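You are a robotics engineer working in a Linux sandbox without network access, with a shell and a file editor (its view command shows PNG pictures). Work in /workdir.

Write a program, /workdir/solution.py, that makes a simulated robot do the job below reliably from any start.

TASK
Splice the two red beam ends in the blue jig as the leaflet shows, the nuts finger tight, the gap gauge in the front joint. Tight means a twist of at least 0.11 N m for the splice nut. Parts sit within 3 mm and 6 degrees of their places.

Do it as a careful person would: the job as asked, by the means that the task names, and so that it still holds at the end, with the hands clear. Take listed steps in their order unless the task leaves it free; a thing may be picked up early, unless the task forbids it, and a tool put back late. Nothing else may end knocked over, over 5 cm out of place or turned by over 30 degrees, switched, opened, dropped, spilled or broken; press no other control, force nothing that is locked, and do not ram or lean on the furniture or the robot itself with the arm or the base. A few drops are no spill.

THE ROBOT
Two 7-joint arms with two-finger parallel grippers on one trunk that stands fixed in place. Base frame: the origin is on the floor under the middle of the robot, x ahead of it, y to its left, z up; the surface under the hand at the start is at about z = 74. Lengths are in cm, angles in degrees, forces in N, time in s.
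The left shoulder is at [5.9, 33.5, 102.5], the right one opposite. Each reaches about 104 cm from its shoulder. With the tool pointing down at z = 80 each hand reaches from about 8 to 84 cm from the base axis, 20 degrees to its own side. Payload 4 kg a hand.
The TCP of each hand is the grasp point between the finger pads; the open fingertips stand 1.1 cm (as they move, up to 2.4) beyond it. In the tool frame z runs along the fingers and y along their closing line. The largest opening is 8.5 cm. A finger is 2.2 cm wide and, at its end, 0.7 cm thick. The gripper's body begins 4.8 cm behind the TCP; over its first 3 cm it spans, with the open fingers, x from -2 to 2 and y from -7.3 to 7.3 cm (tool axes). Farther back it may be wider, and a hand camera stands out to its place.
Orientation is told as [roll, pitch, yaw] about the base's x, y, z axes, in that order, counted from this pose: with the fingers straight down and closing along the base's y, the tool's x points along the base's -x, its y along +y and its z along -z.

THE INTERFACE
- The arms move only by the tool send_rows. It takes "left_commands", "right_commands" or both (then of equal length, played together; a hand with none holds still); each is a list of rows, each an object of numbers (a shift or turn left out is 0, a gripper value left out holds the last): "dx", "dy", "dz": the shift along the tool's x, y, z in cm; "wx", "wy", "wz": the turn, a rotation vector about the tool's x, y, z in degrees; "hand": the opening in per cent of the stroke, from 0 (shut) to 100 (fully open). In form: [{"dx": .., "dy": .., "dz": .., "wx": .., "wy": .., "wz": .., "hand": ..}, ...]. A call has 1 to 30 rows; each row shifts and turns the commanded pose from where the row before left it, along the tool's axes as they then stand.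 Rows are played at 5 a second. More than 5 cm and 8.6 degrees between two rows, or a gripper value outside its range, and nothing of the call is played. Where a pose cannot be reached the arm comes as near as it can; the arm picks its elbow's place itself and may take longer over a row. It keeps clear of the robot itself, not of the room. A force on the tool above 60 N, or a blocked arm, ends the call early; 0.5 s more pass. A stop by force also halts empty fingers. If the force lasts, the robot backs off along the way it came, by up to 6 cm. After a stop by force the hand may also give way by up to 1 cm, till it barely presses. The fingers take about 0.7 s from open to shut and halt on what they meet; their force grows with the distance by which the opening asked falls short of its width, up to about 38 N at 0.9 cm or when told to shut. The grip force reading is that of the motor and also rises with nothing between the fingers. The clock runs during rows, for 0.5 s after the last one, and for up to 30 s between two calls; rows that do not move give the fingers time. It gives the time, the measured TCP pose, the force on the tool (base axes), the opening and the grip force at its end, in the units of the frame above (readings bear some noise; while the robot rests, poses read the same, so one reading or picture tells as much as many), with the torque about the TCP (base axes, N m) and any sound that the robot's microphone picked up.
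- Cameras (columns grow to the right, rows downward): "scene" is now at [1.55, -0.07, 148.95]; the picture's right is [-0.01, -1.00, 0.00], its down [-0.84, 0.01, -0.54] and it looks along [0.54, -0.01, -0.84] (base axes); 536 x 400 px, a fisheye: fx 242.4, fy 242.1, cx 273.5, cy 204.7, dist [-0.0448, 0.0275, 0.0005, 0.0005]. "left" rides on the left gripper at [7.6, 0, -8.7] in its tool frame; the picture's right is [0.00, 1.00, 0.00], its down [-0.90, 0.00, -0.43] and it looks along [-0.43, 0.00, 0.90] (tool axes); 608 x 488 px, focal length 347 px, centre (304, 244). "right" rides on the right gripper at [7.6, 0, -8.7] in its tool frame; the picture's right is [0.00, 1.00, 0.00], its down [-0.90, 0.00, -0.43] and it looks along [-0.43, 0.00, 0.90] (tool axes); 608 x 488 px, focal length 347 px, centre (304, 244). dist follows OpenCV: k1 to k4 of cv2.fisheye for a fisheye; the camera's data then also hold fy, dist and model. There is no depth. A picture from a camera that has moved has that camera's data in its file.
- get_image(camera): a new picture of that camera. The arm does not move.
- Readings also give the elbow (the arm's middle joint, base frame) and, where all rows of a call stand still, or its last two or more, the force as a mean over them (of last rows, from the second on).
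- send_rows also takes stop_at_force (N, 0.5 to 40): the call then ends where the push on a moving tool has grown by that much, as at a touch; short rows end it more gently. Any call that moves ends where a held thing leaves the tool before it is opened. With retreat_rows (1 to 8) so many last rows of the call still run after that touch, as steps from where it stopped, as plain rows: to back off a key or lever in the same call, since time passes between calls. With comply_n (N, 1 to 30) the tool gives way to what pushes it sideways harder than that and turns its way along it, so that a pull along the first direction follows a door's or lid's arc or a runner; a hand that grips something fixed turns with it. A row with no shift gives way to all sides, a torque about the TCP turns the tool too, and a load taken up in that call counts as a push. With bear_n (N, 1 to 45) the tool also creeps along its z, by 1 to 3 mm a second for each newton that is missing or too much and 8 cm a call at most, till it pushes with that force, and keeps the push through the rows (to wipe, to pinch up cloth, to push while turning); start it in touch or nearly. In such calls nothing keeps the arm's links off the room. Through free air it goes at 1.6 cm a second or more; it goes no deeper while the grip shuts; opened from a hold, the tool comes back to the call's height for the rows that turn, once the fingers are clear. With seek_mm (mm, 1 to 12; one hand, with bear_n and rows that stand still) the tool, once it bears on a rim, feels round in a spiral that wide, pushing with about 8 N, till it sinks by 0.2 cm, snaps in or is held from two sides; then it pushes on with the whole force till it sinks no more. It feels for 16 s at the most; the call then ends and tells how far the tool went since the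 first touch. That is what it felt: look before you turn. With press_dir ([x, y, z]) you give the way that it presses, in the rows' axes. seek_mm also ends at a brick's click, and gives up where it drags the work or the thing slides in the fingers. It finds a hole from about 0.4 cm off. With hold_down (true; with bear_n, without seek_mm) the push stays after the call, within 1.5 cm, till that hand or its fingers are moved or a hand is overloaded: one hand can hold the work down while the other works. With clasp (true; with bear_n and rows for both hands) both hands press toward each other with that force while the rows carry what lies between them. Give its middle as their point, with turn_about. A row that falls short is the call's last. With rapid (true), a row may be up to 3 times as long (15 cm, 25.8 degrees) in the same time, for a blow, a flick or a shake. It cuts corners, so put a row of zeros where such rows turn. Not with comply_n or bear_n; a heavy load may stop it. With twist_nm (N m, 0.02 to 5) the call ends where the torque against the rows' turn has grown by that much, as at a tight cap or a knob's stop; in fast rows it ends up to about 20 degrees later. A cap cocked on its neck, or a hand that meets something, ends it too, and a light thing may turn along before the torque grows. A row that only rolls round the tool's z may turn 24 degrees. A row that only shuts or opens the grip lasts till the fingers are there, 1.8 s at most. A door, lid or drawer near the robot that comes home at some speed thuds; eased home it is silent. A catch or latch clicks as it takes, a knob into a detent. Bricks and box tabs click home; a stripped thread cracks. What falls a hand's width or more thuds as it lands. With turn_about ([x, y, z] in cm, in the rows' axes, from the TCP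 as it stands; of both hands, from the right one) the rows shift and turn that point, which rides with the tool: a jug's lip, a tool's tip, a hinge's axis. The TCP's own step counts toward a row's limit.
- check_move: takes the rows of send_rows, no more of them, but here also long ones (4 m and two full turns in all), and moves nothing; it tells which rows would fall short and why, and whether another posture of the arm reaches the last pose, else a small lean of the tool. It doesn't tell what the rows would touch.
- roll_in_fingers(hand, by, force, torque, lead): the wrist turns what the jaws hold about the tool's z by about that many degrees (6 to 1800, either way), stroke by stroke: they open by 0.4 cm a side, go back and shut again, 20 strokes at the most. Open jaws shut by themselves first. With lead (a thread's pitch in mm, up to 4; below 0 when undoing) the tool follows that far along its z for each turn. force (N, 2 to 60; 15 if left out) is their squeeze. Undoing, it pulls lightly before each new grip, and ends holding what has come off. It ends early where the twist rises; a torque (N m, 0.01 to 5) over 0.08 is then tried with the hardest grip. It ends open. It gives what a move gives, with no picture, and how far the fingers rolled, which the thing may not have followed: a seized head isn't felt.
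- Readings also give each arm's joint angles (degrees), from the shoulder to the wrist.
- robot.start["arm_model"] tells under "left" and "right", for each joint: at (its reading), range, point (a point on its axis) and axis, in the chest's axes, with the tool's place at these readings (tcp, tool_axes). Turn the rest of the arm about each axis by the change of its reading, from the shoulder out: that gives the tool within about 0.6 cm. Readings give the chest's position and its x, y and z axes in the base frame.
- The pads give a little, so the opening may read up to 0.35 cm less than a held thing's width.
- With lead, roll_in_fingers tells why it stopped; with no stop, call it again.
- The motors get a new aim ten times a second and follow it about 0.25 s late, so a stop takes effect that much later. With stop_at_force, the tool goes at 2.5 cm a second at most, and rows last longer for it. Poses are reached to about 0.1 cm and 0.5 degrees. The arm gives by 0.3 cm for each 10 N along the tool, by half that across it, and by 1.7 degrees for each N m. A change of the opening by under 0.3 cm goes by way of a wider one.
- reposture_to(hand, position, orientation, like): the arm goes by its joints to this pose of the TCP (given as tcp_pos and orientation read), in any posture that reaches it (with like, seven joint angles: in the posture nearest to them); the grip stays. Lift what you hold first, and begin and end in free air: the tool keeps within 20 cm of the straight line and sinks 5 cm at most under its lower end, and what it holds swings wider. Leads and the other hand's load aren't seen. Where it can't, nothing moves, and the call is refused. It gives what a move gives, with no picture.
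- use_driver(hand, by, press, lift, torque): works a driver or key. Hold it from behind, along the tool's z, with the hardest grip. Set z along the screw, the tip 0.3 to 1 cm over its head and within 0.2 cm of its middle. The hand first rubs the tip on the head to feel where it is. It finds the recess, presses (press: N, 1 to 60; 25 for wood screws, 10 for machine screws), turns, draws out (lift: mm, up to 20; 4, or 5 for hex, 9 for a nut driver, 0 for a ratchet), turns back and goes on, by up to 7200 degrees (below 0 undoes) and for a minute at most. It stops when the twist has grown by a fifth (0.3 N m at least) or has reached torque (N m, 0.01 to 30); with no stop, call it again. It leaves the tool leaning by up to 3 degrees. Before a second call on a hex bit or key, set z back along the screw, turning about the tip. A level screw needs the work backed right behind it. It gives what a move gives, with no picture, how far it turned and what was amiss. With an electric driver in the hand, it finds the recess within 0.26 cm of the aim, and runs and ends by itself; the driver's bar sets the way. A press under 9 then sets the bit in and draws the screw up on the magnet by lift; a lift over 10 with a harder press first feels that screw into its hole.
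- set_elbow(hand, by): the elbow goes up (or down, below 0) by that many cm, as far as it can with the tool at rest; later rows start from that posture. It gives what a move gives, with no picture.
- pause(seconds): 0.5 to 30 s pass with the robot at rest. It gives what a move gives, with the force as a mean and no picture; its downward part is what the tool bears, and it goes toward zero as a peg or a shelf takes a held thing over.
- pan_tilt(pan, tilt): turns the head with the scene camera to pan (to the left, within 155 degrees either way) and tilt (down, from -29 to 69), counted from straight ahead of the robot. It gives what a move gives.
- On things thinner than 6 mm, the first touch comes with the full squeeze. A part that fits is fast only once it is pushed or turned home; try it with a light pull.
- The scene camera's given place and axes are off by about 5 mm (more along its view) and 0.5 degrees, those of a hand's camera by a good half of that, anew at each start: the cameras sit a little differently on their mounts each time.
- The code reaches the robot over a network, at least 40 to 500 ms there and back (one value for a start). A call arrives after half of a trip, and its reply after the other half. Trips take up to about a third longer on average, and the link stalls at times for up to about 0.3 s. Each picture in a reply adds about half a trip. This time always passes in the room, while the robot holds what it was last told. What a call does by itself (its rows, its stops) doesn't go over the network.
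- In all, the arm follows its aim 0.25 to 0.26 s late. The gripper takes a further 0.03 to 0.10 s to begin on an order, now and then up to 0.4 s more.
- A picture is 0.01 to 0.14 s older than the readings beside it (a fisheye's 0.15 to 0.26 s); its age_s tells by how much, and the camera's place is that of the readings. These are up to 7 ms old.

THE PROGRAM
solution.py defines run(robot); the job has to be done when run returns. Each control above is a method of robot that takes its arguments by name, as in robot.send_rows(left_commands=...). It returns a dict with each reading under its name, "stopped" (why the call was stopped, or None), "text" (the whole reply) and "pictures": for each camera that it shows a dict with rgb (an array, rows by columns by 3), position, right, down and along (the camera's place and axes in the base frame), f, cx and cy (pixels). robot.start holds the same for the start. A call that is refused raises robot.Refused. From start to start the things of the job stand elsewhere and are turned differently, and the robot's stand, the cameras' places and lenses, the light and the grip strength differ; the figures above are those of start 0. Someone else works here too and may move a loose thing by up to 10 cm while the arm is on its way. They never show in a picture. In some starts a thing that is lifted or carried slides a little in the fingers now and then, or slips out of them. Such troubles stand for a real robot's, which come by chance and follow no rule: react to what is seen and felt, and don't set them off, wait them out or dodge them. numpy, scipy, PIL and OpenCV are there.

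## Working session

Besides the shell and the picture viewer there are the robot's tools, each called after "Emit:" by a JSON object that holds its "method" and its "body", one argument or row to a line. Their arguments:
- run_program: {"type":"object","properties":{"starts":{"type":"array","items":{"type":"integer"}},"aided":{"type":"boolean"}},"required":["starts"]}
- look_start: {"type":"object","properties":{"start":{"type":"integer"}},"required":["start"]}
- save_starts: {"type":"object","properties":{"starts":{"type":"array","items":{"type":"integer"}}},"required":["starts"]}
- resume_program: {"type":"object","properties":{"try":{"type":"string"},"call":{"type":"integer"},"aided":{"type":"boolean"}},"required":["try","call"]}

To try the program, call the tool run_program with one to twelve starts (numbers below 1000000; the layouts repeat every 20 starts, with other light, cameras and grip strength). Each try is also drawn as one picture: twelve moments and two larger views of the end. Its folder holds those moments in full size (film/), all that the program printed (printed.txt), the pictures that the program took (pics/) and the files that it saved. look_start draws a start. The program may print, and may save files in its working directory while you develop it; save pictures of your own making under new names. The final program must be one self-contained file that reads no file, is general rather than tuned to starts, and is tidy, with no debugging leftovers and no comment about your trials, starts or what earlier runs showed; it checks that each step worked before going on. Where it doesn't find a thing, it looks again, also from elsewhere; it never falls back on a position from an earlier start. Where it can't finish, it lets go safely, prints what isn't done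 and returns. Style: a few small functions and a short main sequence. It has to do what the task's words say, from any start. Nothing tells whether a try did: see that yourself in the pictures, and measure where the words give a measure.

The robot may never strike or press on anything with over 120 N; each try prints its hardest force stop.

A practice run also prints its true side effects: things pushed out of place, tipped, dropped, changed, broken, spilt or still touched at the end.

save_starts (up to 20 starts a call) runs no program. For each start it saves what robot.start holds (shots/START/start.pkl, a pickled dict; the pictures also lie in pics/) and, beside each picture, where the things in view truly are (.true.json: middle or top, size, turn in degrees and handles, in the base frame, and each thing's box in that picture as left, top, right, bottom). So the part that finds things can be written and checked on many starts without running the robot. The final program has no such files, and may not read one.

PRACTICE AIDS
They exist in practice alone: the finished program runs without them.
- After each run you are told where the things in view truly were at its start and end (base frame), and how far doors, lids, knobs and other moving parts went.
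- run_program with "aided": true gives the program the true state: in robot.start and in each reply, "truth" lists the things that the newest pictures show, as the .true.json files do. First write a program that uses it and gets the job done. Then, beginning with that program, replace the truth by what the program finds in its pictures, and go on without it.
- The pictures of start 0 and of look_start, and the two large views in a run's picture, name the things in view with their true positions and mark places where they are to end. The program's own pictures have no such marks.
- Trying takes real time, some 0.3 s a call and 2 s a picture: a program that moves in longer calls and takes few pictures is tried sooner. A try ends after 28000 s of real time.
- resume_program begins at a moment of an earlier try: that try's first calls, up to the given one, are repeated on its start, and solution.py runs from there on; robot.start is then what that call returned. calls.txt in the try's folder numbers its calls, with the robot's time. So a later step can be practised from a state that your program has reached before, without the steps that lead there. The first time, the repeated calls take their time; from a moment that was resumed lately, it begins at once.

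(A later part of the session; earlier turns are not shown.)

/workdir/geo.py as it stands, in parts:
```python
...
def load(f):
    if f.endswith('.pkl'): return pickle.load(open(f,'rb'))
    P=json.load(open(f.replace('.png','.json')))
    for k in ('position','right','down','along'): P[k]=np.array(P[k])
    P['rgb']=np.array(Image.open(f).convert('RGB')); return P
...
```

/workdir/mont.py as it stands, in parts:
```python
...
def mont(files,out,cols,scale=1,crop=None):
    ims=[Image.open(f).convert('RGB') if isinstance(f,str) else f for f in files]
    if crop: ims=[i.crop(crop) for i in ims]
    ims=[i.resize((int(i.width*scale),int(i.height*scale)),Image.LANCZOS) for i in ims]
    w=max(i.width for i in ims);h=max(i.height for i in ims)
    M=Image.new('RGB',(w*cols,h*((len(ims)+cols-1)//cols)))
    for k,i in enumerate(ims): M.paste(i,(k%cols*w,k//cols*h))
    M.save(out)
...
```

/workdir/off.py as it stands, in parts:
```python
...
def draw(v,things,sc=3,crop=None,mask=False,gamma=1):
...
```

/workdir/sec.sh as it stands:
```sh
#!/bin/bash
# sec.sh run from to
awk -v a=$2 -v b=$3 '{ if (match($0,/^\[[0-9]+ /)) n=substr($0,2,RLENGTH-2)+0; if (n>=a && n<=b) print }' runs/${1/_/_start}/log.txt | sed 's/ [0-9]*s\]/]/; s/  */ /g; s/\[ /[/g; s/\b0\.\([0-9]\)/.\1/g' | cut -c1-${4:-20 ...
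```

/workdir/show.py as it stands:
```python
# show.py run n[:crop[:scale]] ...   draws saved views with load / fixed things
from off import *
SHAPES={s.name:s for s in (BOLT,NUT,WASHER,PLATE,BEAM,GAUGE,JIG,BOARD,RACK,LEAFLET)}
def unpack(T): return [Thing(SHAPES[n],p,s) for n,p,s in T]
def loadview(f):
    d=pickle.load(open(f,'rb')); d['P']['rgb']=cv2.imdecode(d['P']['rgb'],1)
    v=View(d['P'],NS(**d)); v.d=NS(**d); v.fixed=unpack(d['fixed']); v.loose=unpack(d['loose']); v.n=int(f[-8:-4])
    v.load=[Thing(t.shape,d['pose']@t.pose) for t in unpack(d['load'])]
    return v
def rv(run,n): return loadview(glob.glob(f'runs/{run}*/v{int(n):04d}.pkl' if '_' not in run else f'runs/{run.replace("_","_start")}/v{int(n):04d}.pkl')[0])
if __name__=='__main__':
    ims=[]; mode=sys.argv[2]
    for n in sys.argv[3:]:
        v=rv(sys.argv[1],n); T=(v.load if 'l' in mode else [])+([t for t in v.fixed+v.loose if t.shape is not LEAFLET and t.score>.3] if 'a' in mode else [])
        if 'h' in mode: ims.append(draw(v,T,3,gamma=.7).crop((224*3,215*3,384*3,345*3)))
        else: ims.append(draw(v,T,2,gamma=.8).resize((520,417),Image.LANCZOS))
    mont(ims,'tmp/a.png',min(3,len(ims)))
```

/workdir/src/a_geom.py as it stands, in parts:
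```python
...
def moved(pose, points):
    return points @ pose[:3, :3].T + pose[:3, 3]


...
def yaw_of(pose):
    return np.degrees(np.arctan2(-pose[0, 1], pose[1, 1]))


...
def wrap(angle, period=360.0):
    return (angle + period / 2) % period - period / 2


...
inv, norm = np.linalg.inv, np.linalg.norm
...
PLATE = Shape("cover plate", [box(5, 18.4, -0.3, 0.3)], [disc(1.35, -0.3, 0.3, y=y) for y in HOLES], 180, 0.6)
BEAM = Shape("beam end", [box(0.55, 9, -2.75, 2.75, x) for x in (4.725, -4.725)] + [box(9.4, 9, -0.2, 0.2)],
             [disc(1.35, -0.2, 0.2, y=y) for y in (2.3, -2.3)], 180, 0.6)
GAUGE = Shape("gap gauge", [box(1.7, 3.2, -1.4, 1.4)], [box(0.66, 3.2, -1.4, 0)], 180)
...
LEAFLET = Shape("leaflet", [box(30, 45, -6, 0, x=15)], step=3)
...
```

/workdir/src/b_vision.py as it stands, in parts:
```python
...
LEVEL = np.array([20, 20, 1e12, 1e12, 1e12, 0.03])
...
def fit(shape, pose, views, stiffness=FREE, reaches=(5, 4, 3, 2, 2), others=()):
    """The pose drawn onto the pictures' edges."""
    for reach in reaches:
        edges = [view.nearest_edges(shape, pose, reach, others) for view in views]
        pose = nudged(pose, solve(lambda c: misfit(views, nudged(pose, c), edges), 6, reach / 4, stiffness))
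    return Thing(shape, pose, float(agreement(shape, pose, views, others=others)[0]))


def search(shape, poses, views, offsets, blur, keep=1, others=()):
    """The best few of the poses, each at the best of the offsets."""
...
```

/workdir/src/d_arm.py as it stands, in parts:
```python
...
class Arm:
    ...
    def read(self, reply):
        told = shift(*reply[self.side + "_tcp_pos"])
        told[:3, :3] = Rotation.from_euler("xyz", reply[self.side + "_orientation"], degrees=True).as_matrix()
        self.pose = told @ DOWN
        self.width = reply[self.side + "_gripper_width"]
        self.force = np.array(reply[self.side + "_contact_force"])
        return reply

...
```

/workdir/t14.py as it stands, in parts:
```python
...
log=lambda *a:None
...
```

```bash
cd /workdir; for s in 20 33 36; do grep STATE runs/015_start$s/log.txt | tail -1; done; echo 28; grep -v "STATE\|truth-\|touch\|in hand\|placed\|last look" runs/015_start28/log.txt | sed 's/  */ /g' | cut -c1-200 | head -40; echo 33; grep -B2 "met something" runs/015_start33/log.txt | grep -v "^--" | sed 's/  */ /g' | cut -c1-150 | sed -n '1,6p;22,30p'; grep -A6 "met something" runs/015_start33/log.txt | tail -6 | cut -c1-150
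```

```text
[788 2152s] === STATE 17 cpu 115 wall 3542
[1446 3352s] === STATE 17 cpu 240 wall 5026
[2455 5132s] === STATE 6 cpu 123 wall 6900
28
[93 129s] SURVEY () jig100 leaf100 boar100 rack100 beam62 beam58 gap 58 cove69 cove63 wash68 wash67 wash67 wash65 bolt54 nut52 nut52 nut51 nut50 bolt48 bolt33 bolt26
[93 129s] jig [49.99 -0.01] 0.15
[104 176s] FOUND bolt [ 50.61 -22.86 76.68] 36.21 0.00 0.46 fit ('right', -43, 0, 0, 1.2, 2.8)
[114 193s] down [-0.02 -0.06 0.04]
[115 195s] gripped 1.10 [ 0.8 0.2 -0.2]
[144 239s] FOUND bolt [ 51.91 -17.09 76.68] 13.71 0.00 0.43 fit ('right', -42, 0, 0, 1.2, 2.8)
[152 255s] down [-0.05 0.03 -0.07]
[153 256s] gripped 1.10 [ 0.1 -0.8 0.6]
[183 302s] FOUND bolt [39.03 -4.82 74.83] 87.21 96.43 0.37 MOVE ('right', -20, 48, 48, 1.1, 2.7)
[189 323s] down [ 0.08 -0.13 0.07]
[190 324s] gripped 1.15 [ 0. -0.2 0.3]
[197 341s] set down [0.01 0.05 0.26]
[209 358s] FOUND bolt [36.44 0.06 75.88] 0.73 0.00 0.43 fit ('right', -43, 0, 0, 1.2, 2.8)
[217 373s] down [ 0.17 0.03 -0.05]
[218 374s] gripped 1.13 [ 0.3 -0.1 0.1]
[254 425s] FOUND bolt [ 31.52 -29.59 74.84] 78.70 96.64 0.40 MOVE ('left', -17, 60, 37, 1.1, 2.7)
[261 446s] TROUBLE row 1 steps farther than a row can; nothing moved [ 26.34 -26.21 79.77]
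[283 485s] FOUND bolt [ 31.53 -29.6 74.84] 74.03 96.62 0.41 MOVE ('left', -18, 60, 37, 1.1, 2.7)
[291 506s] TROUBLE row 1 steps farther than a row can; nothing moved [ 26.05 -26.12 79.28]
[295 517s] Traceback (most recent call last):
 File "solution.py", line 1267, in run
 try: _run(robot); log('END')
 ~~~~^^^^^^^
 File "solution.py", line 1208, in run
 assemble(bench)
 ~~~~~~~~^^^^^^^
 File "solution.py", line 1178, in assemble
 recover(bench, seat)
 ~~~~~~~^^^^^^^^^^^^^
 File "solution.py", line 1152, in recover
 bench.inspect(spot)
 ~~~~~~~~~~~~~^^^^^^
 File "solution.py", line 840, in inspect
 self.update(views, area(shift(*spot), (max(-12, self.jig[0, 3] - 22.5 - spot[0]), 12), (-12, 12)))
 ~~~~~~~~~~~^^^^^^^^^^^^^^^^^^^^^^^^^^^^^^^^^^^^^^^^^^^^^^^^^^^^^^^^^^^^^^^^^^^^^^^^^^^^^^^^^^^^^^^
 File "solution.py", line 852, in update
 found = find_things(views, cells, self.fixed + [thing for thing in kept if thing.score > LIKELY],
 self.wanted.shape if self.surveys else None)
 File "solution.py", line 599, in find_things
 masks = materials(views, raised(cells, TABLE + 2))
33
[248 434s] FOUND bolt [36.44 14.09 74.72] -112.42 98.04 0.39 MOVE ('right', -3, 36, 62, 1.1, 2.7)
[254 454s] last look [-0.07 -0.02] 0.49
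[258 462s] TROUBLE the fingers met something above the bolt [38.25 13.05 77.85]
[286 508s] FOUND bolt [36.42 14.04 74.77] -112.70 97.55 0.39 MOVE ('right', -8, 36, 62, 1.1, 2.7)
[292 527s] last look [-0. -0.] 0.50
[296 535s] TROUBLE the fingers met something above the bolt [38.49 13.01 77.9 ]
[642 1154s] FOUND bolt [36.44 14.07 74.77] -117.34 97.59 0.39 MOVE ('right', -6, 36, 62, 1.1, 2.7)
[647 1172s] last look [-0.02 -0.03] 0.48
[650 1178s] TROUBLE the fingers met something above the bolt [38.41 13. 77.9 ]
[678 1224s] FOUND bolt [36.42 14.04 74.77] -107.30 97.60 0.38 MOVE ('right', -8, 36, 62, 1.1, 2.7)
[684 1242s] last look [ 0.05 -0.03] 0.50
[689 1251s] TROUBLE the fingers met something above the bolt [38.44 12.83 78.04]
[708 1284s] placed bolt [ 0.03  0.06 -0.01] [ 3. -6. -1.] 0.13
[708 1284s] placed bolt [-0.01 -0.01 -0.02] [-0. -1.  3.] 0.55
[708 1284s]    truth-believed [-0.02 -0.04 -0.03] yaw 2.14 tilt 0
[708 1284s] placed bolt [-0.01  0.01 -0.07] [-0. -1.  1.] 0.51
[708 1284s]    truth-believed [-0.01 -0.04 -0.03] yaw 0.14 tilt 0
[708 1284s] placed bolt [ 0.01  0.01 -0.06] [-0. -0. -1.] 0.50
```

```bash
cd /workdir && cat > rep.sh <<'E'
#!/bin/bash
# rep.sh run from to side
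awk -v a=$2 -v b=$3 '/^## /{n=$2+0} n>=a && n<=b' runs/${1/_/_start}/replies.txt | grep -v "^time\|chest\|head pan\|^$\|torque:\|gripper_force\|mean force\|^${4:-left}_" | sed "s/'//g; s/\(\.[0-9][0-9]\)[0-9e-]*/\1/g; s/\(left\|right\)_//; s/; the commanded pose is now the measured one//" | tr '\n' ' ' | sed 's/## /\n/g; s/{dx[^}]*}//g' | cut -c1-${5:-330}; echo
E
chmod +x rep.sh; ./rep.sh 015_33 251 258 left; ./rep.sh 015_28 256 261 right; grep "FOUND\|SURVEY" runs/015_start33/log.txt | sed 's/  */ /g' | cut -c1-190 | head -24
```

```text
251 send_rows {commands: (2, {hand: 100.0})} tcp_pos: [42.02, -51.98, 102.0] orientation: [-0.2, 0.1, -90.2] contact_force: [0.5, 0.3, -0.4] gripper_width: 8.51 joint angles: [-27.0, 15.2, 1.3, 93.6, -0.4, 71.4, 118.2] elbow: [15.51, -38.56, 143.14] right joints allow a turn about the tools z of: [360.0, -60.0] 
252 send_rows {commands: (19, )} tcp_pos: [40.18, 11.86, 80.66] orientation: [0.4, -35.7, 150.8] contact_force: [-0.8, -0.1, 0.3] gripper_width: 8.51 joint angles: [37.1, 59.1, 2.8, 66.4, -35.3, 75.4, -48.8] elbow: [35.29, -11.57, 123.99] right joints allow a turn about the tools z of: [140.0, -280.0] 
253 send_rows {commands: (1, {})} tcp_pos: [40.2, 11.81, 80.71] orientation: [0.2, -35.7, 150.8] contact_force: [0.2, 0.8, -0.1] gripper_width: 8.51 joint angles: [37.0, 59.0, 2.8, 66.5, -35.3, 75.3, -48.7] elbow: [35.44, -11.75, 124.15] right joints allow a turn about the tools z of: [140.0, -280.0] 
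254 get_image {camera: right} 
255 send_rows {commands: (2, {hand: 31.68})} tcp_pos: [40.2, 11.81, 80.71] orientation: [0.2, -35.7, 150.8] contact_force: [-0.1, -0.2, 0.8] gripper_width: 2.72 joint angles: [37.0, 59.0, 2.8, 66.5, -35.3, 75.3, -48.7] elbow: [35.44, -11.75, 124.15] right joints allow a turn about the tools z of: [140.0, -280.0] 
256 send_rows {commands: (10, ), stop_at_force: 5} tcp_pos: [38.45, 12.94, 78.02] orientation: [-0.5, -35.5, 149.7] contact_force: [0.2, -0.8, 0.2] gripper_width: 2.72 joint angles: [38.3, 59.8, 1.9, 70.7, -37.1, 69.2, -47.8] elbow: [34.86, -10.87, 123.28] right joints allow a turn about the tools z of: [140.0, -280.0] stopped i
257 send_rows {commands: (3, ), stop_at_force: 5} tcp_pos: [38.32, 13.04, 77.88] orientation: [-0.5, -35.3, 149.2] contact_force: [0.0, 0.4, -0.2] gripper_width: 2.72 joint angles: [38.5, 59.5, 1.9, 71.5, -37.4, 68.2, -48.0] elbow: [34.81, -11.01, 123.84] right joints allow a turn about the tools z of: [140.0, -280.0] stopped in
258 send_rows {commands: (3, ), stop_at_force: 5} tcp_pos: [38.25, 13.05, 77.85] orientation: [-0.5, -35.3, 149.1] contact_force: [-0.3, 0.1, 0.2] gripper_width: 2.72 joint angles: [38.4, 59.5, 1.8, 71.7, -37.4, 68.1, -48.0] elbow: [34.81, -11.01, 123.84] right joints allow a turn about the tools z of: [140.0, -280.0] stopped in


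256 reposture_to {hand: right, position: [42.0, -52.0, 102.0], orientation: [0, 0, -90.0], like: [-27, 15, 0, 97, 0, 68, 117]} tcp_pos: [41.99, 52.01, 102.0] orientation: [0.2, 0.1, 90.1] contact_force: [-0.2, 0.4, 0.5] gripper_width: 8.51 joint angles: [-27.6, 15.2, 0.5, 93.6, -0.2, 71.4, 118.0] elbow: [15.51, 38.53, 143.21] 
257 send_rows {commands: (23, )} tcp_pos: [26.26, -26.13, 79.8] orientation: [-5.1, 57.3, 168.4] contact_force: [0.5, 0.4, -0.8] gripper_width: 8.51 joint angles: [94.5, 63.5, -2.1, 78.7, 70.1, 66.2, -134.6] elbow: [3.68, -4.74, 121.08] left hand out of reach, approached as far as the arm can: row 22 (row 22: the arm would meet 
258 send_rows {commands: (1, {})} tcp_pos: [26.28, -26.14, 79.88] orientation: [-5.0, 57.3, 168.4] contact_force: [0.0, 1.1, -0.1] gripper_width: 8.51 joint angles: [94.5, 63.3, -2.1, 78.9, 70.2, 66.0, -134.7] elbow: [3.63, -4.59, 121.5] left joints allow a turn about the tools z of: [50.0, 0.0] 
259 get_image {camera: left} 
260 send_rows {commands: (2, {hand: 31.68})} tcp_pos: [26.26, -26.13, 79.84] orientation: [-5.0, 57.7, 168.4] contact_force: [0.3, -0.2, -0.3] gripper_width: 2.67 joint angles: [94.7, 63.6, -1.9, 78.8, 70.3, 66.3, -135.0] elbow: [3.58, -4.57, 121.16] left joints allow a turn about the tools z of: [50.0, 0.0] 
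261 send_rows {commands: (12, ), stop_at_force: 5} tcp_pos: [26.34, -26.21, 79.77] orientation: [-5.0, 57.7, 168.5] contact_force: [-0.4, 0.1, 0.1] gripper_width: 2.67 joint angles: [94.6, 63.7, -1.9, 78.6, 70.3, 66.3, -134.9] elbow: [3.4, -4.53, 120.77] left hand out of reach, approached as far as the arm can: row 1 (row 1: the

[93 134s] SURVEY () jig100 leaf100 boar100 rack100 beam61 beam59 gap 59 cove68 cove63 wash65 wash64 wash64 wash60 nut53 nut53 nut52 bolt52 bolt51 nut49 bolt49 bolt34 bolt25
[102 177s] FOUND bolt [31.6 11.23 75.88] 33.42 0.00 0.46 fit ('left', -43, 0, 0, 1.2, 2.8)
[139 239s] FOUND bolt [59.33 -4.11 75.88] 15.12 0.00 0.48 fit ('left', -43, 0, 0, 1.2, 2.8)
[177 305s] FOUND bolt [ 63. -25.91 75.88] 37.49 0.00 0.45 fit ('right', -43, 0, 0, 1.2, 2.8)
[217 370s] FOUND bolt [60.69 1.1 74.75] -83.23 97.22 0.43 MOVE ('right', 4, 0, 97, 1.1, 2.7)
[248 434s] FOUND bolt [36.44 14.09 74.72] -112.42 98.04 0.39 MOVE ('right', -3, 36, 62, 1.1, 2.7)
[286 508s] FOUND bolt [36.42 14.04 74.77] -112.70 97.55 0.39 MOVE ('right', -8, 36, 62, 1.1, 2.7)
[333 598s] FOUND bolt [36.44 14.03 74.77] -106.61 97.08 0.40 MOVE ('right', -8, 36, 61, 1.1, 2.7)
[413 723s] SURVEY (55, 16) beam61 beam59 gap 63 cove64 cove65 wash60 wash63 wash61 wash63 nut53 nut51 nut52 nut45 bolt35
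[424 755s] FOUND bolt [36.43 14.06 74.77] -114.37 97.14 0.40 MOVE ('right', -4, 36, 61, 1.1, 2.7)
[461 828s] FOUND bolt [36.43 14.04 74.77] -107.36 97.80 0.38 MOVE ('right', -8, 36, 62, 1.1, 2.7)
[500 903s] FOUND bolt [36.44 14.04 74.84] -111.66 97.32 0.40 MOVE ('right', -9, 36, 61, 1.1, 2.7)
[580 1024s] SURVEY (-30, 16) beam58 beam56 gap 63 cove66 cove65 wash57 wash62 wash58 wash63 nut53 nut55 nut53 nut38 bolt42 bolt29
[591 1050s] FOUND bolt [36.43 14.09 74.77] -116.41 97.18 0.39 MOVE ('right', -3, 36, 61, 1.1, 2.7)
[642 1154s] FOUND bolt [36.44 14.07 74.77] -117.34 97.59 0.39 MOVE ('right', -6, 36, 62, 1.1, 2.7)
[678 1224s] FOUND bolt [36.42 14.04 74.77] -107.30 97.60 0.38 MOVE ('right', -8, 36, 62, 1.1, 2.7)
[768 1366s] SURVEY (-115, 16) beam61 beam61 gap 58 cove63 cove63 wash61 wash58 wash57 wash59 nut54 nut53 nut52 bolt42 nut41
[779 1395s] FOUND bolt [36.44 14.08 74.71] -113.40 96.72 0.42 MOVE ('right', -10, 48, 49, 1.1, 2.7)
[811 1467s] FOUND bolt [36.52 14.08 75.88] 46.07 0.00 0.47 fit ('left', -43, 0, 0, 1.2, 2.8)
[849 1531s] FOUND cover plate [42.99 32.01 76.3 ] 179.87 0.00 0.63 fit ('left', -39, 0, 0, 5.0, 6.2)
[882 1592s] FOUND beam end [55.89 27.05 76.75] 7.40 0.00 0.62 fit ('left', -44, 0, 0, 0.6, 2.2)
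[917 1662s] FOUND beam end [48.5 50.61 76.75] 61.60 0.00 0.65 fit ('left', -44, 0, 0, 0.6, 2.2)
[953 1728s] FOUND cover plate [34.01 31.99 76.3 ] 179.86 0.00 0.62 fit ('left', -39, 0, 0, 5.0, 6.2)
[991 1800s] FOUND washer [ 38.77 -31. 75.72] -12.92 0.00 0.59 fit ('right', -36, 0, 0, 2.4, 3.7)
```

```bash
cd /workdir && grep -h "out of reach" runs/015*/replies.txt | sed 's/row [0-9]*/row N/g; s/[0-9.]* cm/X cm/g; s/[0-9.]* deg/X deg/g' | cut -c1-330 | sort | uniq -c | sort -rn | head -8; grep -c "out of reach" runs/015*/replies.txt | tr '\n' ' '; export OMP_NUM_THREADS=1; python - <<'E'
from show import *
V=[rv('015_33',n) for n in (248,254)]+[rv('015_33',217)]+[rv('015_28',n) for n in (254,259)]
ims=[draw(v,[t for t in v.fixed+v.loose if t.shape is not LEAFLET and t.score>.3],2,gamma=.8).resize((608,488),Image.LANCZOS) for v in V]
mont(ims,'tmp/a.png',3)
E
```

```text
      4 left hand out of reach, approached as far as the arm can: row N (row N: the arm would meet the other arm; short by X cm and X degrees)
      2 left hand out of reach, approached as far as the arm can: row N (row N: the arm would meet the robot's body; short by X cm and X degrees)
      1 left hand out of reach, approached as far as the arm can: row N (row N: the arm can't take that pose from this posture; short by X cm and X degrees)
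runs/015_start20/replies.txt:0 runs/015_start21/replies.txt:0 runs/015_start23/replies.txt:0 runs/015_start24/replies.txt:0 runs/015_start27/replies.txt:0 runs/015_start28/replies.txt:6 runs/015_start32/replies.txt:0 runs/015_start33/replies.txt:0 runs/015_start34/replies.txt:0 runs/015_start36/replies.txt:1 runs/015_start37/replies.txt:0 runs/015_start39/replies.txt:0 
```

View /workdir/tmp/a.png

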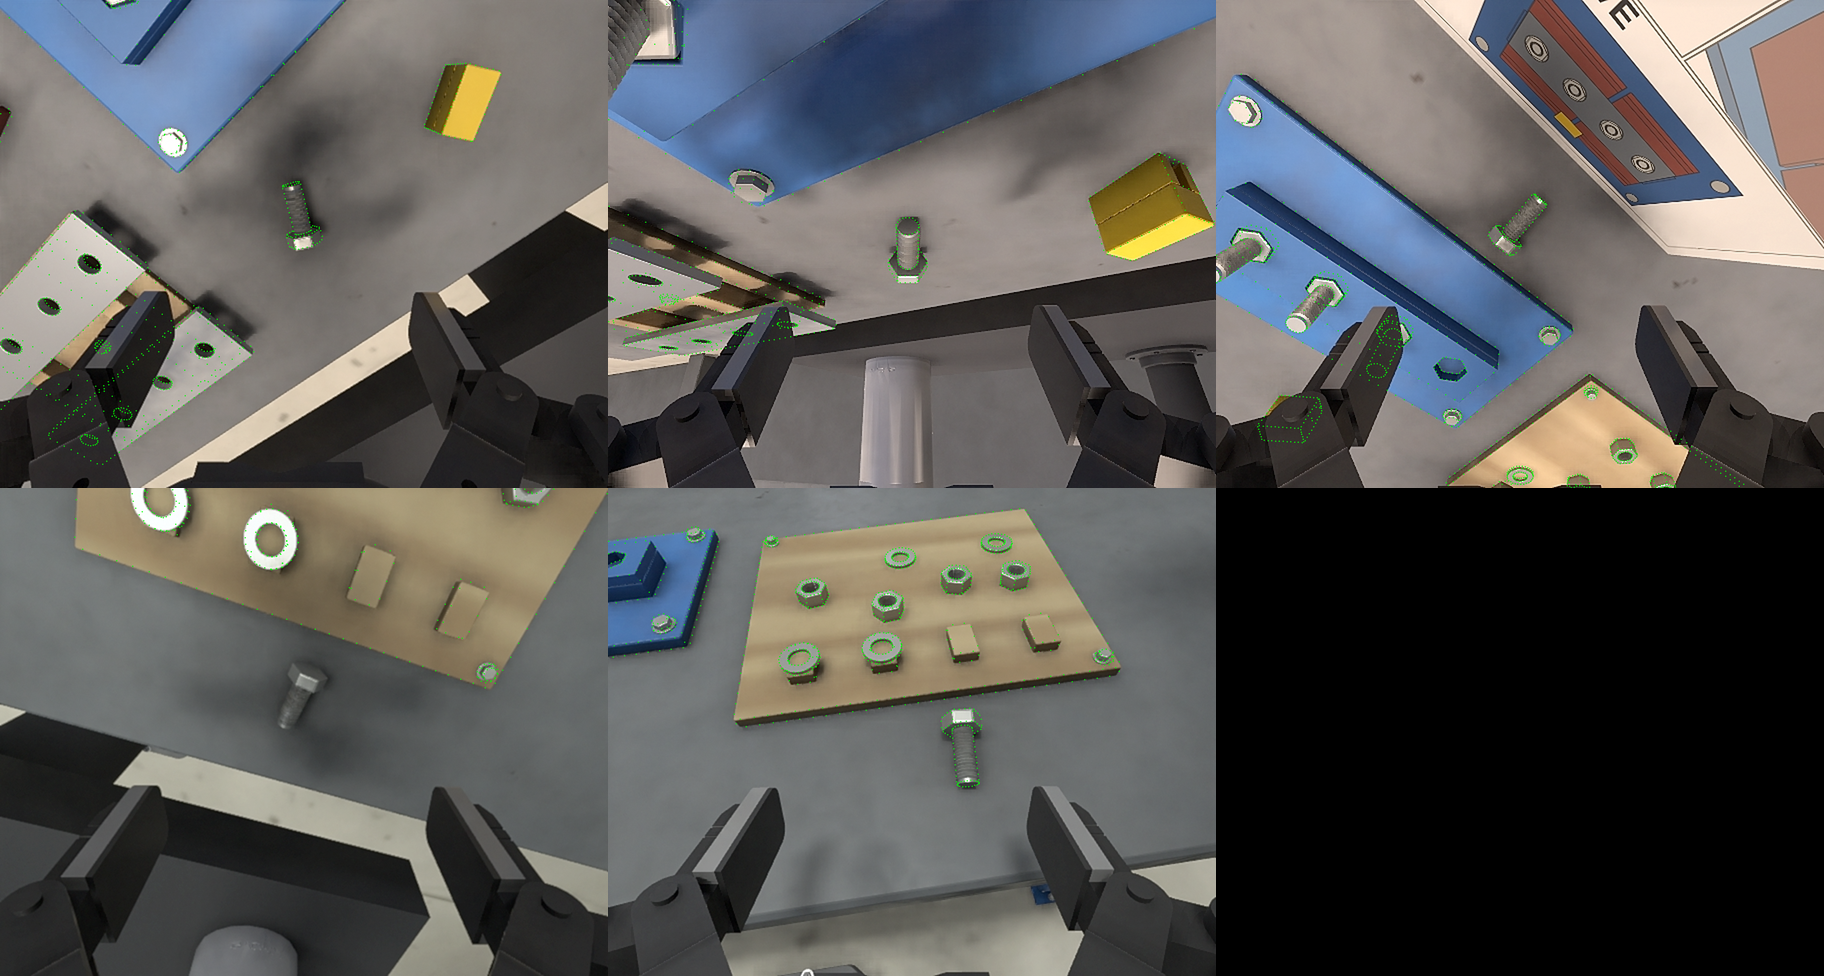

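```bash
cd /workdir && f() { sed 's/ [0-9]*s\]/]/; s/  */ /g; s/\[ /[/g; s/\b0\.\([0-9]\)/.\1/g' | cut -c1-${1:-130}; }; grep "FOUND beam\|TROUBLE" runs/015_start36/log.txt | f | sed -n '1,5p;28,36p'; python - <<'E'
import pickle,glob,numpy as np
p=None
for f in sorted(glob.glob('runs/015_start36/v*.pkl'))[:140]:
    d=pickle.load(open(f,'rb'))
    T=[t['centre'] for t in d['truth'] if 'nut' in t['name'] and t['centre'][1]>-8]
    if T and (p is None or np.linalg.norm(np.subtract(T[0],p))>.15): p=T[0]; print(f[-8:-4],np.round(p,1),d['by'][-3:])
E
echo; grep -h -B5 "washer slipped\|missed the washer" runs/015*/log.txt | grep -v "last look\|^--\|stopped\|STATE\|truth" | f 100 | sed 's/the washer slipped out of the fingers/SLIP/'
```

```text
[350] FOUND beam end [74.13 27.28 76.75] 31.76 .00 .64 fit ('left', -44, 0, 0, .6, 2.2)
[421] TROUBLE the beam end does not go into its place [60.1 .01 84.5 ]
[456] FOUND beam end [49.08 -4. 76.75] 135.05 .00 .63 fit ('left', -44, 0, 0, .6, 2.2)
[530] TROUBLE the beam end does not go into its place [60.07 .46 84.53]
[565] FOUND beam end [74.78 42.14 76.75] 155.94 .00 .64 fit ('left', -44, 0, 0, .6, 2.2)
[1845] FOUND beam end [51.43 13.95 76.75] -.15 .00 .63 fit ('left', -44, 0, 0, .6, 2.2)
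[1872] TROUBLE the beam end does not sit right [65.07 9.64 86.7 ]
[1897] FOUND beam end [65.02 9.63 78.21] .07 5.80 .49 fit ('left', -44, 6, 0, .6, 2.2)
[1970] TROUBLE the beam end does not go into its place [60.37 9.81 84.54]
[2014] FOUND beam end [65. .13 77.7 ] -.19 .00 .52 MOVE None
[2014] TROUBLE there is no way to take hold of the beam end [65.02 .21 88.69]
[2039] FOUND beam end [64.99 .17 77.7 ] -.10 .00 .51 MOVE None
[2039] TROUBLE there is no way to take hold of the beam end [64.95 .19 88.65]
[2064] FOUND beam end [65. .14 77.7 ] -.22 .00 .51 MOVE None
0008 [59.3 -2.8 75.5] ['<genexpr>', 'calibrate', 'look_from']
0385 [59.6 -2.4 75.5] ['install', 'insert', 'check_load']
0397 [59.7 -1.6 75.5] ['install', 'insert', 'check_load']
0496 [59.6 -1.3 75.5] ['install', 'insert', 'check_load']
0508 [59.6 -1.  75.5] ['install', 'insert', 'check_load']
0533 [59.6 -0.3 75.5] ['let_go', 'set_down', 'check_load']
0601 [59.9  0.5 75.5] ['install', 'insert', 'check_load']
0614 [60.   0.8 75.5] ['install', 'insert', 'check_load']
0625 [60.1  1.6 75.5] ['install', 'insert', 'check_load']
0641 [60.1  2.1 75.5] ['let_go', 'set_down', 'check_load']
0707 [60.1  2.5 75.5] ['install', 'insert', 'check_load']
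0718 [60.   2.9 75.5] ['install', 'insert', 'check_load']
0730 [60.   3.1 75.5] ['install', 'insert', 'check_load']

[444] down [.02 -.02 -.15]
[445] gripped 2.41 [-1. 1. 2.4]
[449] in hand 2.39 kept [.02 -.01 0. ] .34 slid [.02 -.01 0. ] [-0. 0. 0.] .34
[453] TROUBLE SLIP [55.11 -2.53 81.96]
[480] FOUND washer [49.97 -25.31 74.92] -8.70 .00 .66 fit ('right', -26, 0, 0, 2.4, 3.7)
[489] down [.09 -.02 -.13]
[490] gripped 2.34 [-1.2 .2 2.5]
[492] TROUBLE SLIP [54.87 -7.66 84.91]
[619] FOUND washer [41.58 .81 74.12] -60.01 .00 .66 fit ('right', -26, 0, 0, 2.4, 3.7)
[626] down [-0. .08 -.14]
[627] gripped 2.40 [-1. -.4 3.2]
[628] TROUBLE SLIP [41.52 .89 80.06]
[450] down [-.01 -.07 -.15]
[451] gripped 2.39 [-.6 .8 3.3]
[455] in hand 2.39 kept [-.02 -.01 0. ] .31 slid [-.02 -.01 0. ] [0. 0. 0.] .31
[457] TROUBLE SLIP [59.95 -2.55 81.27]
[511] FOUND washer [51.51 8.01 74.12] -6.76 .00 .69 fit ('left', -26, 0, 0, 2.4, 3.7)
[521] down [.01 .01 -.1 ]
[522] gripped 2.31 [-1.5 .3 3.6]
[523] TROUBLE SLIP [51.58 8.02 77.06]
[499] FOUND washer [59.9 -26.3 74.92] -39.40 .00 .61 fit ('right', -26, 0, 0, 2.4, 3.7)
[508] down [.05 -.1 -.14]
[509] gripped 2.37 [-.5 .7 3. ]
[510] TROUBLE SLIP [59.98 -26.35 77.7 ]
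[531] FOUND washer [53.55 -31.51 74.92] 1.31 .00 .62 fit ('right', -26, 0, 0, 2.4, 3.7)
[539] down [.06 -0. -.12]
[540] gripped 2.36 [.4 .2 3.4]
[542] TROUBLE SLIP [55.77 -19.17 85.12]
[612] down [-.06 -.02 -.14]
[613] gripped 2.41 [1.3 -.3 1.9]
[617] in hand 2.41 kept [-.06 -.03 0. ] .36 slid [-.06 -.02 0. ] [-0. -0. -0.] .36
[620] TROUBLE SLIP [60.12 -2.38 81.25]
[515] FOUND washer [48.1 -22.31 74.92] -1.61 .00 .59 fit ('right', -26, 0, 0, 2.4, 3.7)
[523] down [.06 .01 .22]
[524] gripped 1.96 [.7 .4 1.1]
[524] TROUBLE the fingers missed the washer [48.08 -22.27 77.44]
[608] FOUND washer [48.03 -22.3 74.92] -12.61 .00 .58 fit ('right', -26, 0, 0, 2.4, 3.7)
[616] down [.01 .08 .21]
[617] gripped 2.00 [-.1 .3 1. ]
[617] TROUBLE the fingers missed the washer [47.98 -22.23 77.45]
```

```bash
cd /workdir && f() { sed 's/ [0-9]*s\]/]/; s/  */ /g; s/\[ /[/g; s/\b0\.\([0-9]\)/.\1/g' | cut -c1-${1:-130}; }; for s in 20 21 23 24 27 32 33 34 37 39; do echo -n "$s: "; awk '/FOUND gap/{p=1} p' runs/015_start$s/log.txt | grep "touch\|TROUBLE\|truth" | sed 's/^[^]]*\] //; s/\] \[.*/]/; s/truth-believed/T/; s/tilt.*//; s/touch//; s/TROUBLE.*/TROUBLE/' | f | tr '\n' ' ' | cut -c1-620; echo; done
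```

```text
20: TROUBLE  T [-.02 .02 -.17] yaw .27   [.03 -.02 .24]  [.06 .06 .24]  T [.01 .11 -.02] yaw -.98  

21:  T [.05 .03 -.02] yaw .47   [.02 -.02 .01]  T [.03 -0. -.02] yaw .13  

23:  T [-.04 -.03 .04] yaw -.08   [.04 .01 .01]  T [.02 .01 -.02] yaw 2.14  

24: TROUBLE  T [.02 -.06 0. ] yaw .15   [.08 .05 1.05]  T [-.03 -.04 -.01] yaw 2.94   [.09 0. 1.33]  T [-.06 .02 .02] yaw 5.01   [.09 .14 1.24]  T [-.11 -.02 -.05] yaw 4.02   [.09 .07 1.24]  T [-.06 -.06 .04] yaw 4.20   [.04 -0. 1.24] TROUBLE  T [-.03 -0. .03] yaw 3.98   T [.01 .04 -.02] yaw .27   [-.04 -.08 1.11]  T [.02 -.01 .03] yaw 1.03   [-.03 .03 .02]  T [-.09 .1 -.02] yaw .11  

27:  T [-.04 .07 -.01] yaw .11   [-.02 .04 -.09]  T [.03 .1 -.02] yaw .02  

32:  T [-.04 .08 -.01] yaw .29   [.02 .05 0. ]  T [.02 .11 -.02] yaw -.84  

33:  T [.01 .02 -.01] yaw -.02   [-.05 .04 1.24]  T [.07 .03 .01] yaw 2.96   [.05 -.02 1.11]  T [-.01 -.03 -.01] yaw -1.80   [.01 -.02 1.13]  T [.02 .05 .03] yaw -.58   [0. .04 1.13]  T [.04 .04 .05] yaw .07   [-.03 -.04 1.12] TROUBLE  T [.01 .05 -.02] yaw -.28   T [.03 .05 .02] yaw .23   [-.03 -.02 .01]  T [.02 -.01 -.02] yaw .14  

34:  T [-0. .03 .02] yaw -.10   [.07 .02 -.01]  T [.02 .1 -.02] yaw -1.97  

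37:  T [-.04 0. -.01] yaw -.18   [0. -.02 .03]  T [.02 -.07 -.02] yaw -.06  

39:  T [-.03 -.04 -.02] yaw -.13   [.02 .02 1.18]  T [-0. .02 -.02] yaw 1.96   [-.01 .03 1.09]  T [-.06 -.05 .04] yaw 2.02   [0. .01 .01]  T [0. .1 -.02] yaw 1.04  
```

```bash
cd /workdir && sed -i 's/|torque:/|torque:\\|joints allow\\|elbow/' rep.sh; ./rep.sh 015_37 519 524 left 260 | sed 's/orientation/o/; s/joint angles/j/'; ./sec.sh 015_37 600 660 110 | grep "FOUND\|down\|gripped"; n=$(grep "down" runs/015_start37/log.txt | awk '{gsub(/\[/,"",$1); if ($1>630) {print $1; exit}}'); ./rep.sh 015_37 $((n-2)) $n left 260; cat > stats.py <<'E'
import glob,re,sys
from collections import defaultdict,Counter
S=defaultdict(Counter)
for f in sorted(glob.glob(f'runs/{sys.argv[1]}*/log.txt')):
    if len(sys.argv)>2 and any(f'start{x}/' in f for x in sys.argv[2:]): continue
    for blk in open(f).read().split('FOUND ')[1:]:
        name=blk.split(' [')[0]; kind='fit' if ' fit ' in blk.split('\n')[0] else 'MOVE'; first=blk.split('TROUBLE')[0]
        S[name][kind]+=1
        if kind=='fit': S[name]['looks%d'%first.count('in hand')]+=1
        if 'TROUBLE' in blk: S[name]['trouble']+=1
for k,v in S.items(): print(k,dict(sorted(v.items())))
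E
python stats.py 015 36
```

```text
519 send_rows {commands: (2, {hand: 43.52})} tcp_pos: [48.07, -22.44, 82.2] o: [0.0, -0.1, -76.8] contact_force: [-0.4, -1.0, 0.2] gripper_width: 3.71 j: [3.7, 35.0, -15.0, 106.4, 13.3, 40.3, 76.9] 
520 send_rows {commands: (10, ), stop_at_force: 5} tcp_pos: [48.13, -22.25, 77.77] o: [0.0, 0.0, -78.4] contact_force: [0.0, 0.8, 0.1] gripper_width: 3.71 j: [5.5, 40.0, -12.7, 107.9, 14.9, 33.7, 73.8] 
521 send_rows {commands: (2, )} tcp_pos: [48.11, -22.36, 77.88] o: [0.0, 0.0, -78.4] contact_force: [0.6, -0.6, -0.3] gripper_width: 3.71 j: [5.3, 39.9, -12.8, 108.0, 14.8, 33.8, 74.0] 
522 send_rows {commands: (10, ), stop_at_force: 3.5} tcp_pos: [48.15, -22.23, 77.43] o: [0.0, 0.0, -78.4] contact_force: [0.0, 0.3, 0.0] gripper_width: 3.71 j: [5.6, 40.4, -12.6, 108.0, 15.0, 33.1, 73.7] stopped in row 6 (right hand): the 
523 send_rows {commands: (7, ), stop_at_force: 3.5} tcp_pos: [48.16, -22.3, 77.44] o: [0.0, 0.0, -78.4] contact_force: [-0.2, 0.5, -0.2] gripper_width: 3.71 j: [5.5, 40.4, -12.6, 108.0, 15.1, 33.1, 73.7] stopped in row 3 (right hand): the 
524 send_rows {commands: (2, {hand: 22.94})} tcp_pos: [48.08, -22.27, 77.44] o: [0.0, 0.0, -78.4] contact_force: [0.7, 0.4, 1.1] gripper_width: 1.96 j: [5.6, 40.4, -12.6, 108.1, 15.1, 33.1, 73.6] 

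[608] FOUND washer [48.03 -22.3 74.92] -12.61 .00 .58 fit ('right', -26, 0, 0, 2.4, 3.7)
[616] down [.01 .08 .21]
[617] gripped 2.00 [-.1 .3 1. ]
[638] FOUND washer [48.03 -22.29 74.92] -30.17 .00 .59 fit ('right', -26, 0, 0, 2.4, 3.7)
[646] down [.02 .08 -.14]
[647] gripped 2.34 [-.3 -.6 3.2]

644 send_rows {commands: (2, )} tcp_pos: [48.04, -22.25, 77.82] orientation: [0.2, -0.3, -58.8] contact_force: [0.0, -0.1, 0.1] gripper_width: 3.67 joint angles: [-3.7, 42.4, -26.9, 107.9, 31.0, 36.8, 78.8] 
645 send_rows {commands: (10, ), stop_at_force: 3.5} tcp_pos: [48.03, -22.21, 77.08] orientation: [-0.2, 0.0, -58.8] contact_force: [-0.6, 0.6, 0.7] gripper_width: 3.67 joint angles: [-3.5, 43.5, -26.5, 107.7, 31.3, 36.4, 78.7] stopped in row 9 (right hand): t
646 send_rows {commands: (4, ), stop_at_force: 3.5} tcp_pos: [48.05, -22.21, 77.08] orientation: [-0.2, 0.0, -58.8] contact_force: [-1.0, 0.1, 0.3] gripper_width: 3.67 joint angles: [-3.5, 43.5, -26.5, 107.6, 31.3, 36.4, 78.7] stopped in row 4 (right hand): th

bolt {'MOVE': 24, 'fit': 43, 'looks1': 39, 'looks2': 4, 'trouble': 11}
cover plate {'fit': 20, 'looks1': 20}
beam end {'fit': 20, 'looks1': 20}
washer {'MOVE': 6, 'fit': 47, 'looks0': 7, 'looks1': 40, 'trouble': 10}
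nut {'MOVE': 12, 'fit': 40, 'looks1': 40, 'trouble': 1}
gap gauge {'fit': 14, 'looks0': 2, 'looks1': 8, 'looks2': 1, 'looks3': 1, 'looks5': 2, 'trouble': 4}
```

```bash
cd /workdir && export OMP_NUM_THREADS=1; ls runs/015_start37/v05[0-3]* | tr '\n' ' ' | sed 's/runs.015_start37.//g'; python - <<'E'
from show import *
V=[rv('015_37',n) for n in (515,518)]
fs=sorted(glob.glob('runs/015_start37/v05[2-3]*.pkl')); V.append(loadview(fs[0]))
for v in V: print([ (t['name'][7:],t['centre'],t['yaw']) for t in v.d.truth if norm(np.subtract(t['centre'],(48,-22.3,75)))<6])
ims=[draw(v,[],2,gamma=.8).crop((300,250,916,750)) for v in V]
mont(ims,'tmp/a.png',3)
E
```

```text
v0503.pkl v0506.pkl v0509.pkl v0512.pkl v0515.pkl v0518.pkl v0530.pkl v0533.pkl v0536.pkl v0539.pkl [('washer', [48.1, -22.3, 74.9], -89.0), ('nut', [52.1, -22.5, 75.3], -93.0), ('nut', [51.3, -27.2, 75.3], -40.0)]
[('washer', [48.1, -22.3, 74.9], -89.0), ('nut', [52.1, -22.5, 75.3], -93.0), ('nut', [51.3, -27.2, 75.3], -40.0)]
[('washer', [48.0, -22.3, 74.9], -89.0), ('nut', [52.0, -22.6, 75.3], -94.0), ('nut', [51.3, -27.2, 75.3], -40.0)]
```

View /workdir/tmp/a.png

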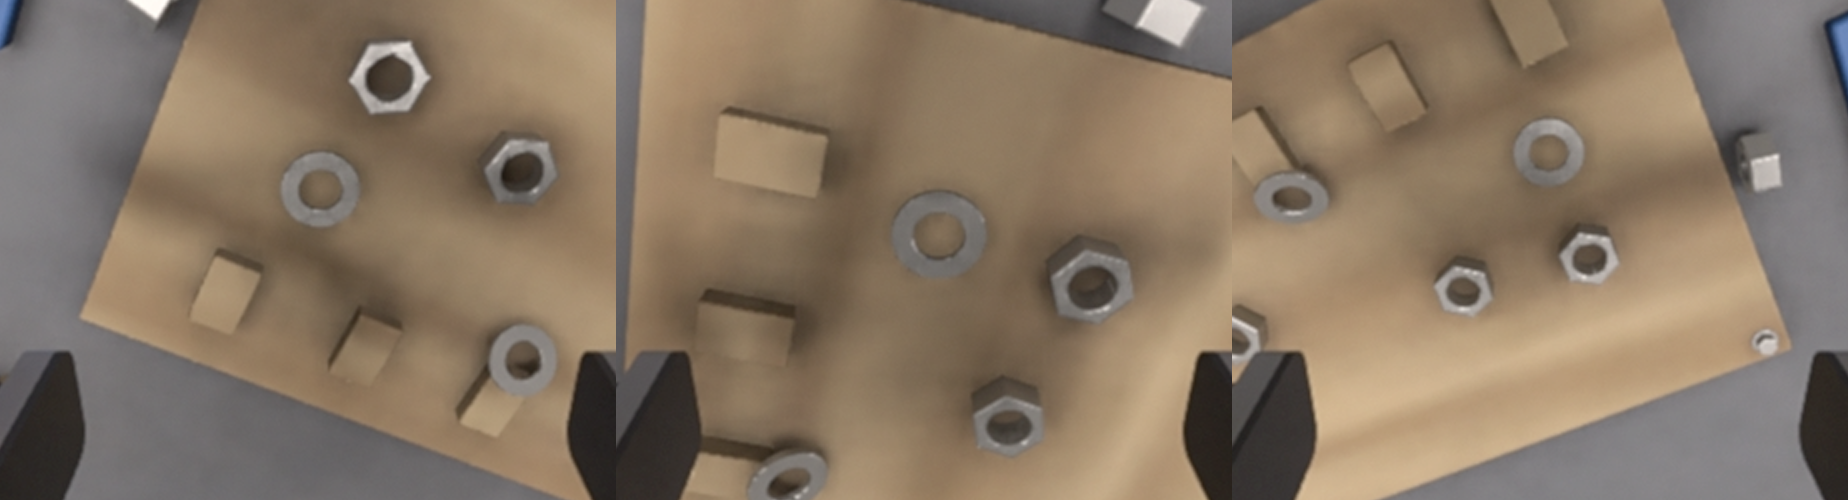

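```bash
cd /workdir && for s in 20 21 23; do n=$(grep -B3 "placed cover" runs/015_start$s/log.txt | grep touch | tail -1 | awk '{gsub(/\[/,"",$1); print $1}'); ./rep.sh 015_$s $n $((n+2)) right 170; done | grep -v "^$"; python - <<'E'
import glob,re,numpy as np
# where did descents stop early
for f in sorted(glob.glob('runs/015*/log.txt')):
    for blk in open(f).read().split('FOUND ')[1:]:
        m=re.search(r'down \[([^\]]*)\]',blk)
        if m:
            d=np.array(m[1].split(),float)
            if d[2]>.14 or abs(d[:2]).max()>.2: print(f[9:16],re.sub(' +',' ',blk.split('\n')[0]),d)
E
```

```text
367 send_rows {commands: (6, ), stop_at_force: 4} tcp_pos: [59.91, -0.05, 80.18] orientation: [0.0, 0.8, 90.0] contact_force: [0.8, -0.1, -1.5] gripper_width: 5.0 joint a
368 send_rows {commands: (2, {hand: 70.58})} tcp_pos: [59.93, -0.06, 80.21] orientation: [0.0, 0.8, 90.0] contact_force: [-0.1, 0.2, 0.4] gripper_width: 6.09 joint angles
369 send_rows {commands: (5, )} tcp_pos: [59.96, -0.12, 85.2] orientation: [0.0, 0.8, 89.9] contact_force: [-0.3, 0.4, 0.6] gripper_width: 6.09 joint angles: [29.8, 53.5,
375 send_rows {commands: (6, ), stop_at_force: 4} tcp_pos: [54.99, -5.06, 80.22] orientation: [-0.1, 0.5, 89.7] contact_force: [1.3, -0.6, -2.1] gripper_width: 4.98 joint
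376 send_rows {commands: (2, {hand: 70.35})} tcp_pos: [55.0, -5.15, 80.27] orientation: [-0.1, 1.0, 89.7] contact_force: [0.4, 0.7, -0.4] gripper_width: 5.94 joint angles
377 send_rows {commands: (5, )} tcp_pos: [55.08, -5.16, 85.31] orientation: [-0.1, 1.0, 89.7] contact_force: [-1.0, 0.1, 0.5] gripper_width: 5.94 joint angles: [34.3, 51.
463 send_rows {commands: (6, ), stop_at_force: 4} tcp_pos: [55.01, 5.05, 80.23] orientation: [-0.1, -0.2, 90.0] contact_force: [0.3, 0.3, -3.1] gripper_width: 4.99 joint 
464 send_rows {commands: (2, {hand: 70.47})} tcp_pos: [55.05, 4.9, 80.27] orientation: [-0.1, 0.3, 90.1] contact_force: [1.1, -0.4, 0.8] gripper_width: 6.05 joint angles:
465 send_rows {commands: (5, )} tcp_pos: [55.11, 4.94, 85.38] orientation: [-0.1, 0.3, 90.0] contact_force: [0.0, 0.1, 0.0] gripper_width: 6.05 joint angles: [27.5, 44.6,
start24 gap gauge [59.58 9.13 75.4 ] -1.91 0.00 0.62 fit ('left', -39, 0, 0, 1.7, 2.9) [0.06 0.07 0.16]
start36 beam end [51.54 13.9 76.75] -0.02 0.00 0.65 fit ('left', -44, 0, 0, 0.6, 2.2) [0.11 0.01 0.16]
start37 washer [ 48.1 -22.31 74.92] -1.61 0.00 0.59 fit ('right', -26, 0, 0, 2.4, 3.7) [0.06 0.01 0.22]
start37 washer [ 48.03 -22.3 74.92] -12.61 0.00 0.58 fit ('right', -26, 0, 0, 2.4, 3.7) [0.01 0.08 0.21]
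start39 bolt [ 58.3 -27.17 76.68] -9.91 0.00 0.48 fit ('right', -43, 0, 0, 1.2, 2.8) [-0.12  0.05  0.15]
```

```bash
cd /workdir && cat > t16.py <<'E'
from show import *
cv2.setNumThreads(1)
for R in sorted(glob.glob(f'runs/{sys.argv[1]}*')):
    SS=[pickle.load(open(f,'rb')) for f in sorted(glob.glob(R+'/state*.pkl'))]
    def at(k):
        S=next((S for S in SS if sum(n in ('bolt','nut','washer','cover plate','beam end','gap gauge') for n,_,_ in S['fixed'])==k),None)
        if not S: return None,None
        return unpack(S['fixed']),[loadview(f) for f in [f for f in sorted(glob.glob(R+'/v*.pkl')) if int(f[-8:-4])<=S['n']][-2:]]
    J=SS[0]['jig']; out=R[-2:]
    for k in (8,17):
        F,V=at(k)
        if not F: break
        ends=[]
        for t in F:
            if t.shape is BEAM:
                a=fit(BEAM,t.pose,V,LEVEL,others=[x for x in F if x is not t and x.shape in (BEAM,GAUGE,PLATE)])
                y=np.sign((inv(J)@t.pose)[1,3]); p=moved(inv(t.pose)@J,np.array([-4.725,(inv(J)@t.pose)[1,3]-y*4.5,6.55]))
                ends.append(moved(inv(J)@a.pose,p)[:2]+[4.725,0])
        out+=f' | mid {np.mean(ends,0)} diff {ends[1]-ends[0]}'
        if k==17:
            g=fit(GAUGE,F[-1].pose,V,LEVEL,others=[x for x in F if x.shape is BEAM]); out+=f' gauge {(inv(J)@g.pose)[:2,3]+[4.725,0]} {wrap(yaw_of(inv(J)@g.pose),180):.1f}'
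    print(out)
E
export OMP_NUM_THREADS=1; python t16.py 015; grep -h "placed" runs/015*/log.txt | python -c "
import sys,re,numpy as np
from collections import defaultdict
D=defaultdict(list)
for l in sys.stdin:
    m=re.search(r'placed ([a-z ]*) \[([^\]]*)\] \[([^\]]*)\] (\S+)',l); d=np.array(m[2].split(),float); r=np.array(m[3].split(),float)
    if float(m[4])>.3: D[m[1]].append([np.hypot(*d[:2]),abs(d[2]),np.hypot(*r[:2]),abs(r[2]),-float(m[4])])
for k,v in D.items(): print(k,len(v),np.max(v,0).round(2),np.mean(v,0).round(2))"
```

```text
20 | mid [-0.02  0.01] diff [0.   0.49] | mid [0.03 0.06] diff [-0.01  0.5 ] gauge [0.05 0.13] -1.0
21 | mid [ 0.07 -0.06] diff [0.01 0.58] | mid [ 0.07 -0.03] diff [0.   0.58] gauge [ 0.02 -0.02] 0.3
23 | mid [0.02 0.04] diff [-0.02  0.61] | mid [ 0.01 -0.01] diff [-0.    0.61] gauge [ 0.02 -0.03] 1.7
24 | mid [0.02 0.02] diff [0.   0.58] | mid [0.   0.03] diff [-0.01  0.56] gauge [-0.02  0.14] 0.1
27 | mid [-0.03  0.  ] diff [0.01 0.65] | mid [-0.04  0.01] diff [0.   0.63] gauge [0.   0.11] 0.2
28
32 | mid [-0.    0.08] diff [0.  0.5] | mid [-0.02  0.06] diff [-0.02  0.52] gauge [-0.01  0.14] -1.3
33 | mid [ 0.09 -0.05] diff [0.02 0.48] | mid [ 0.08 -0.04] diff [0.02 0.52] gauge [0.02 0.04] 0.6
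34 | mid [-0.   -0.04] diff [-0.05  0.53] | mid [-0.01 -0.02] diff [-0.06  0.52] gauge [0.02 0.08] -1.3
36
37 | mid [-0.02 -0.07] diff [-0.01  0.47] | mid [ 0.01 -0.02] diff [-0.01  0.5 ] gauge [ 0.02 -0.05] 0.3
39 | mid [-0.02  0.01] diff [0.03 0.52] | mid [-0.01  0.03] diff [0.04 0.51] gauge [-0.01  0.07] 1.2
bolt 74 [ 0.09  0.13  1.41  8.   -0.42] [ 0.04  0.04  0.67  1.84 -0.49]
cover plate 21 [ 0.17  0.06  0.    0.   -0.51] [ 0.07  0.03  0.    0.   -0.56]
beam end 22 [ 0.11  0.39  6.    0.   -0.53] [ 0.07  0.05  0.27  0.   -0.55]
washer 40 [ 0.11  0.12  5.39  5.   -0.41] [ 0.06  0.03  2.58  1.   -0.47]
gap gauge 10 [ 0.14  0.06  1.    2.   -0.58] [ 0.08  0.02  0.8   0.6  -0.61]
```

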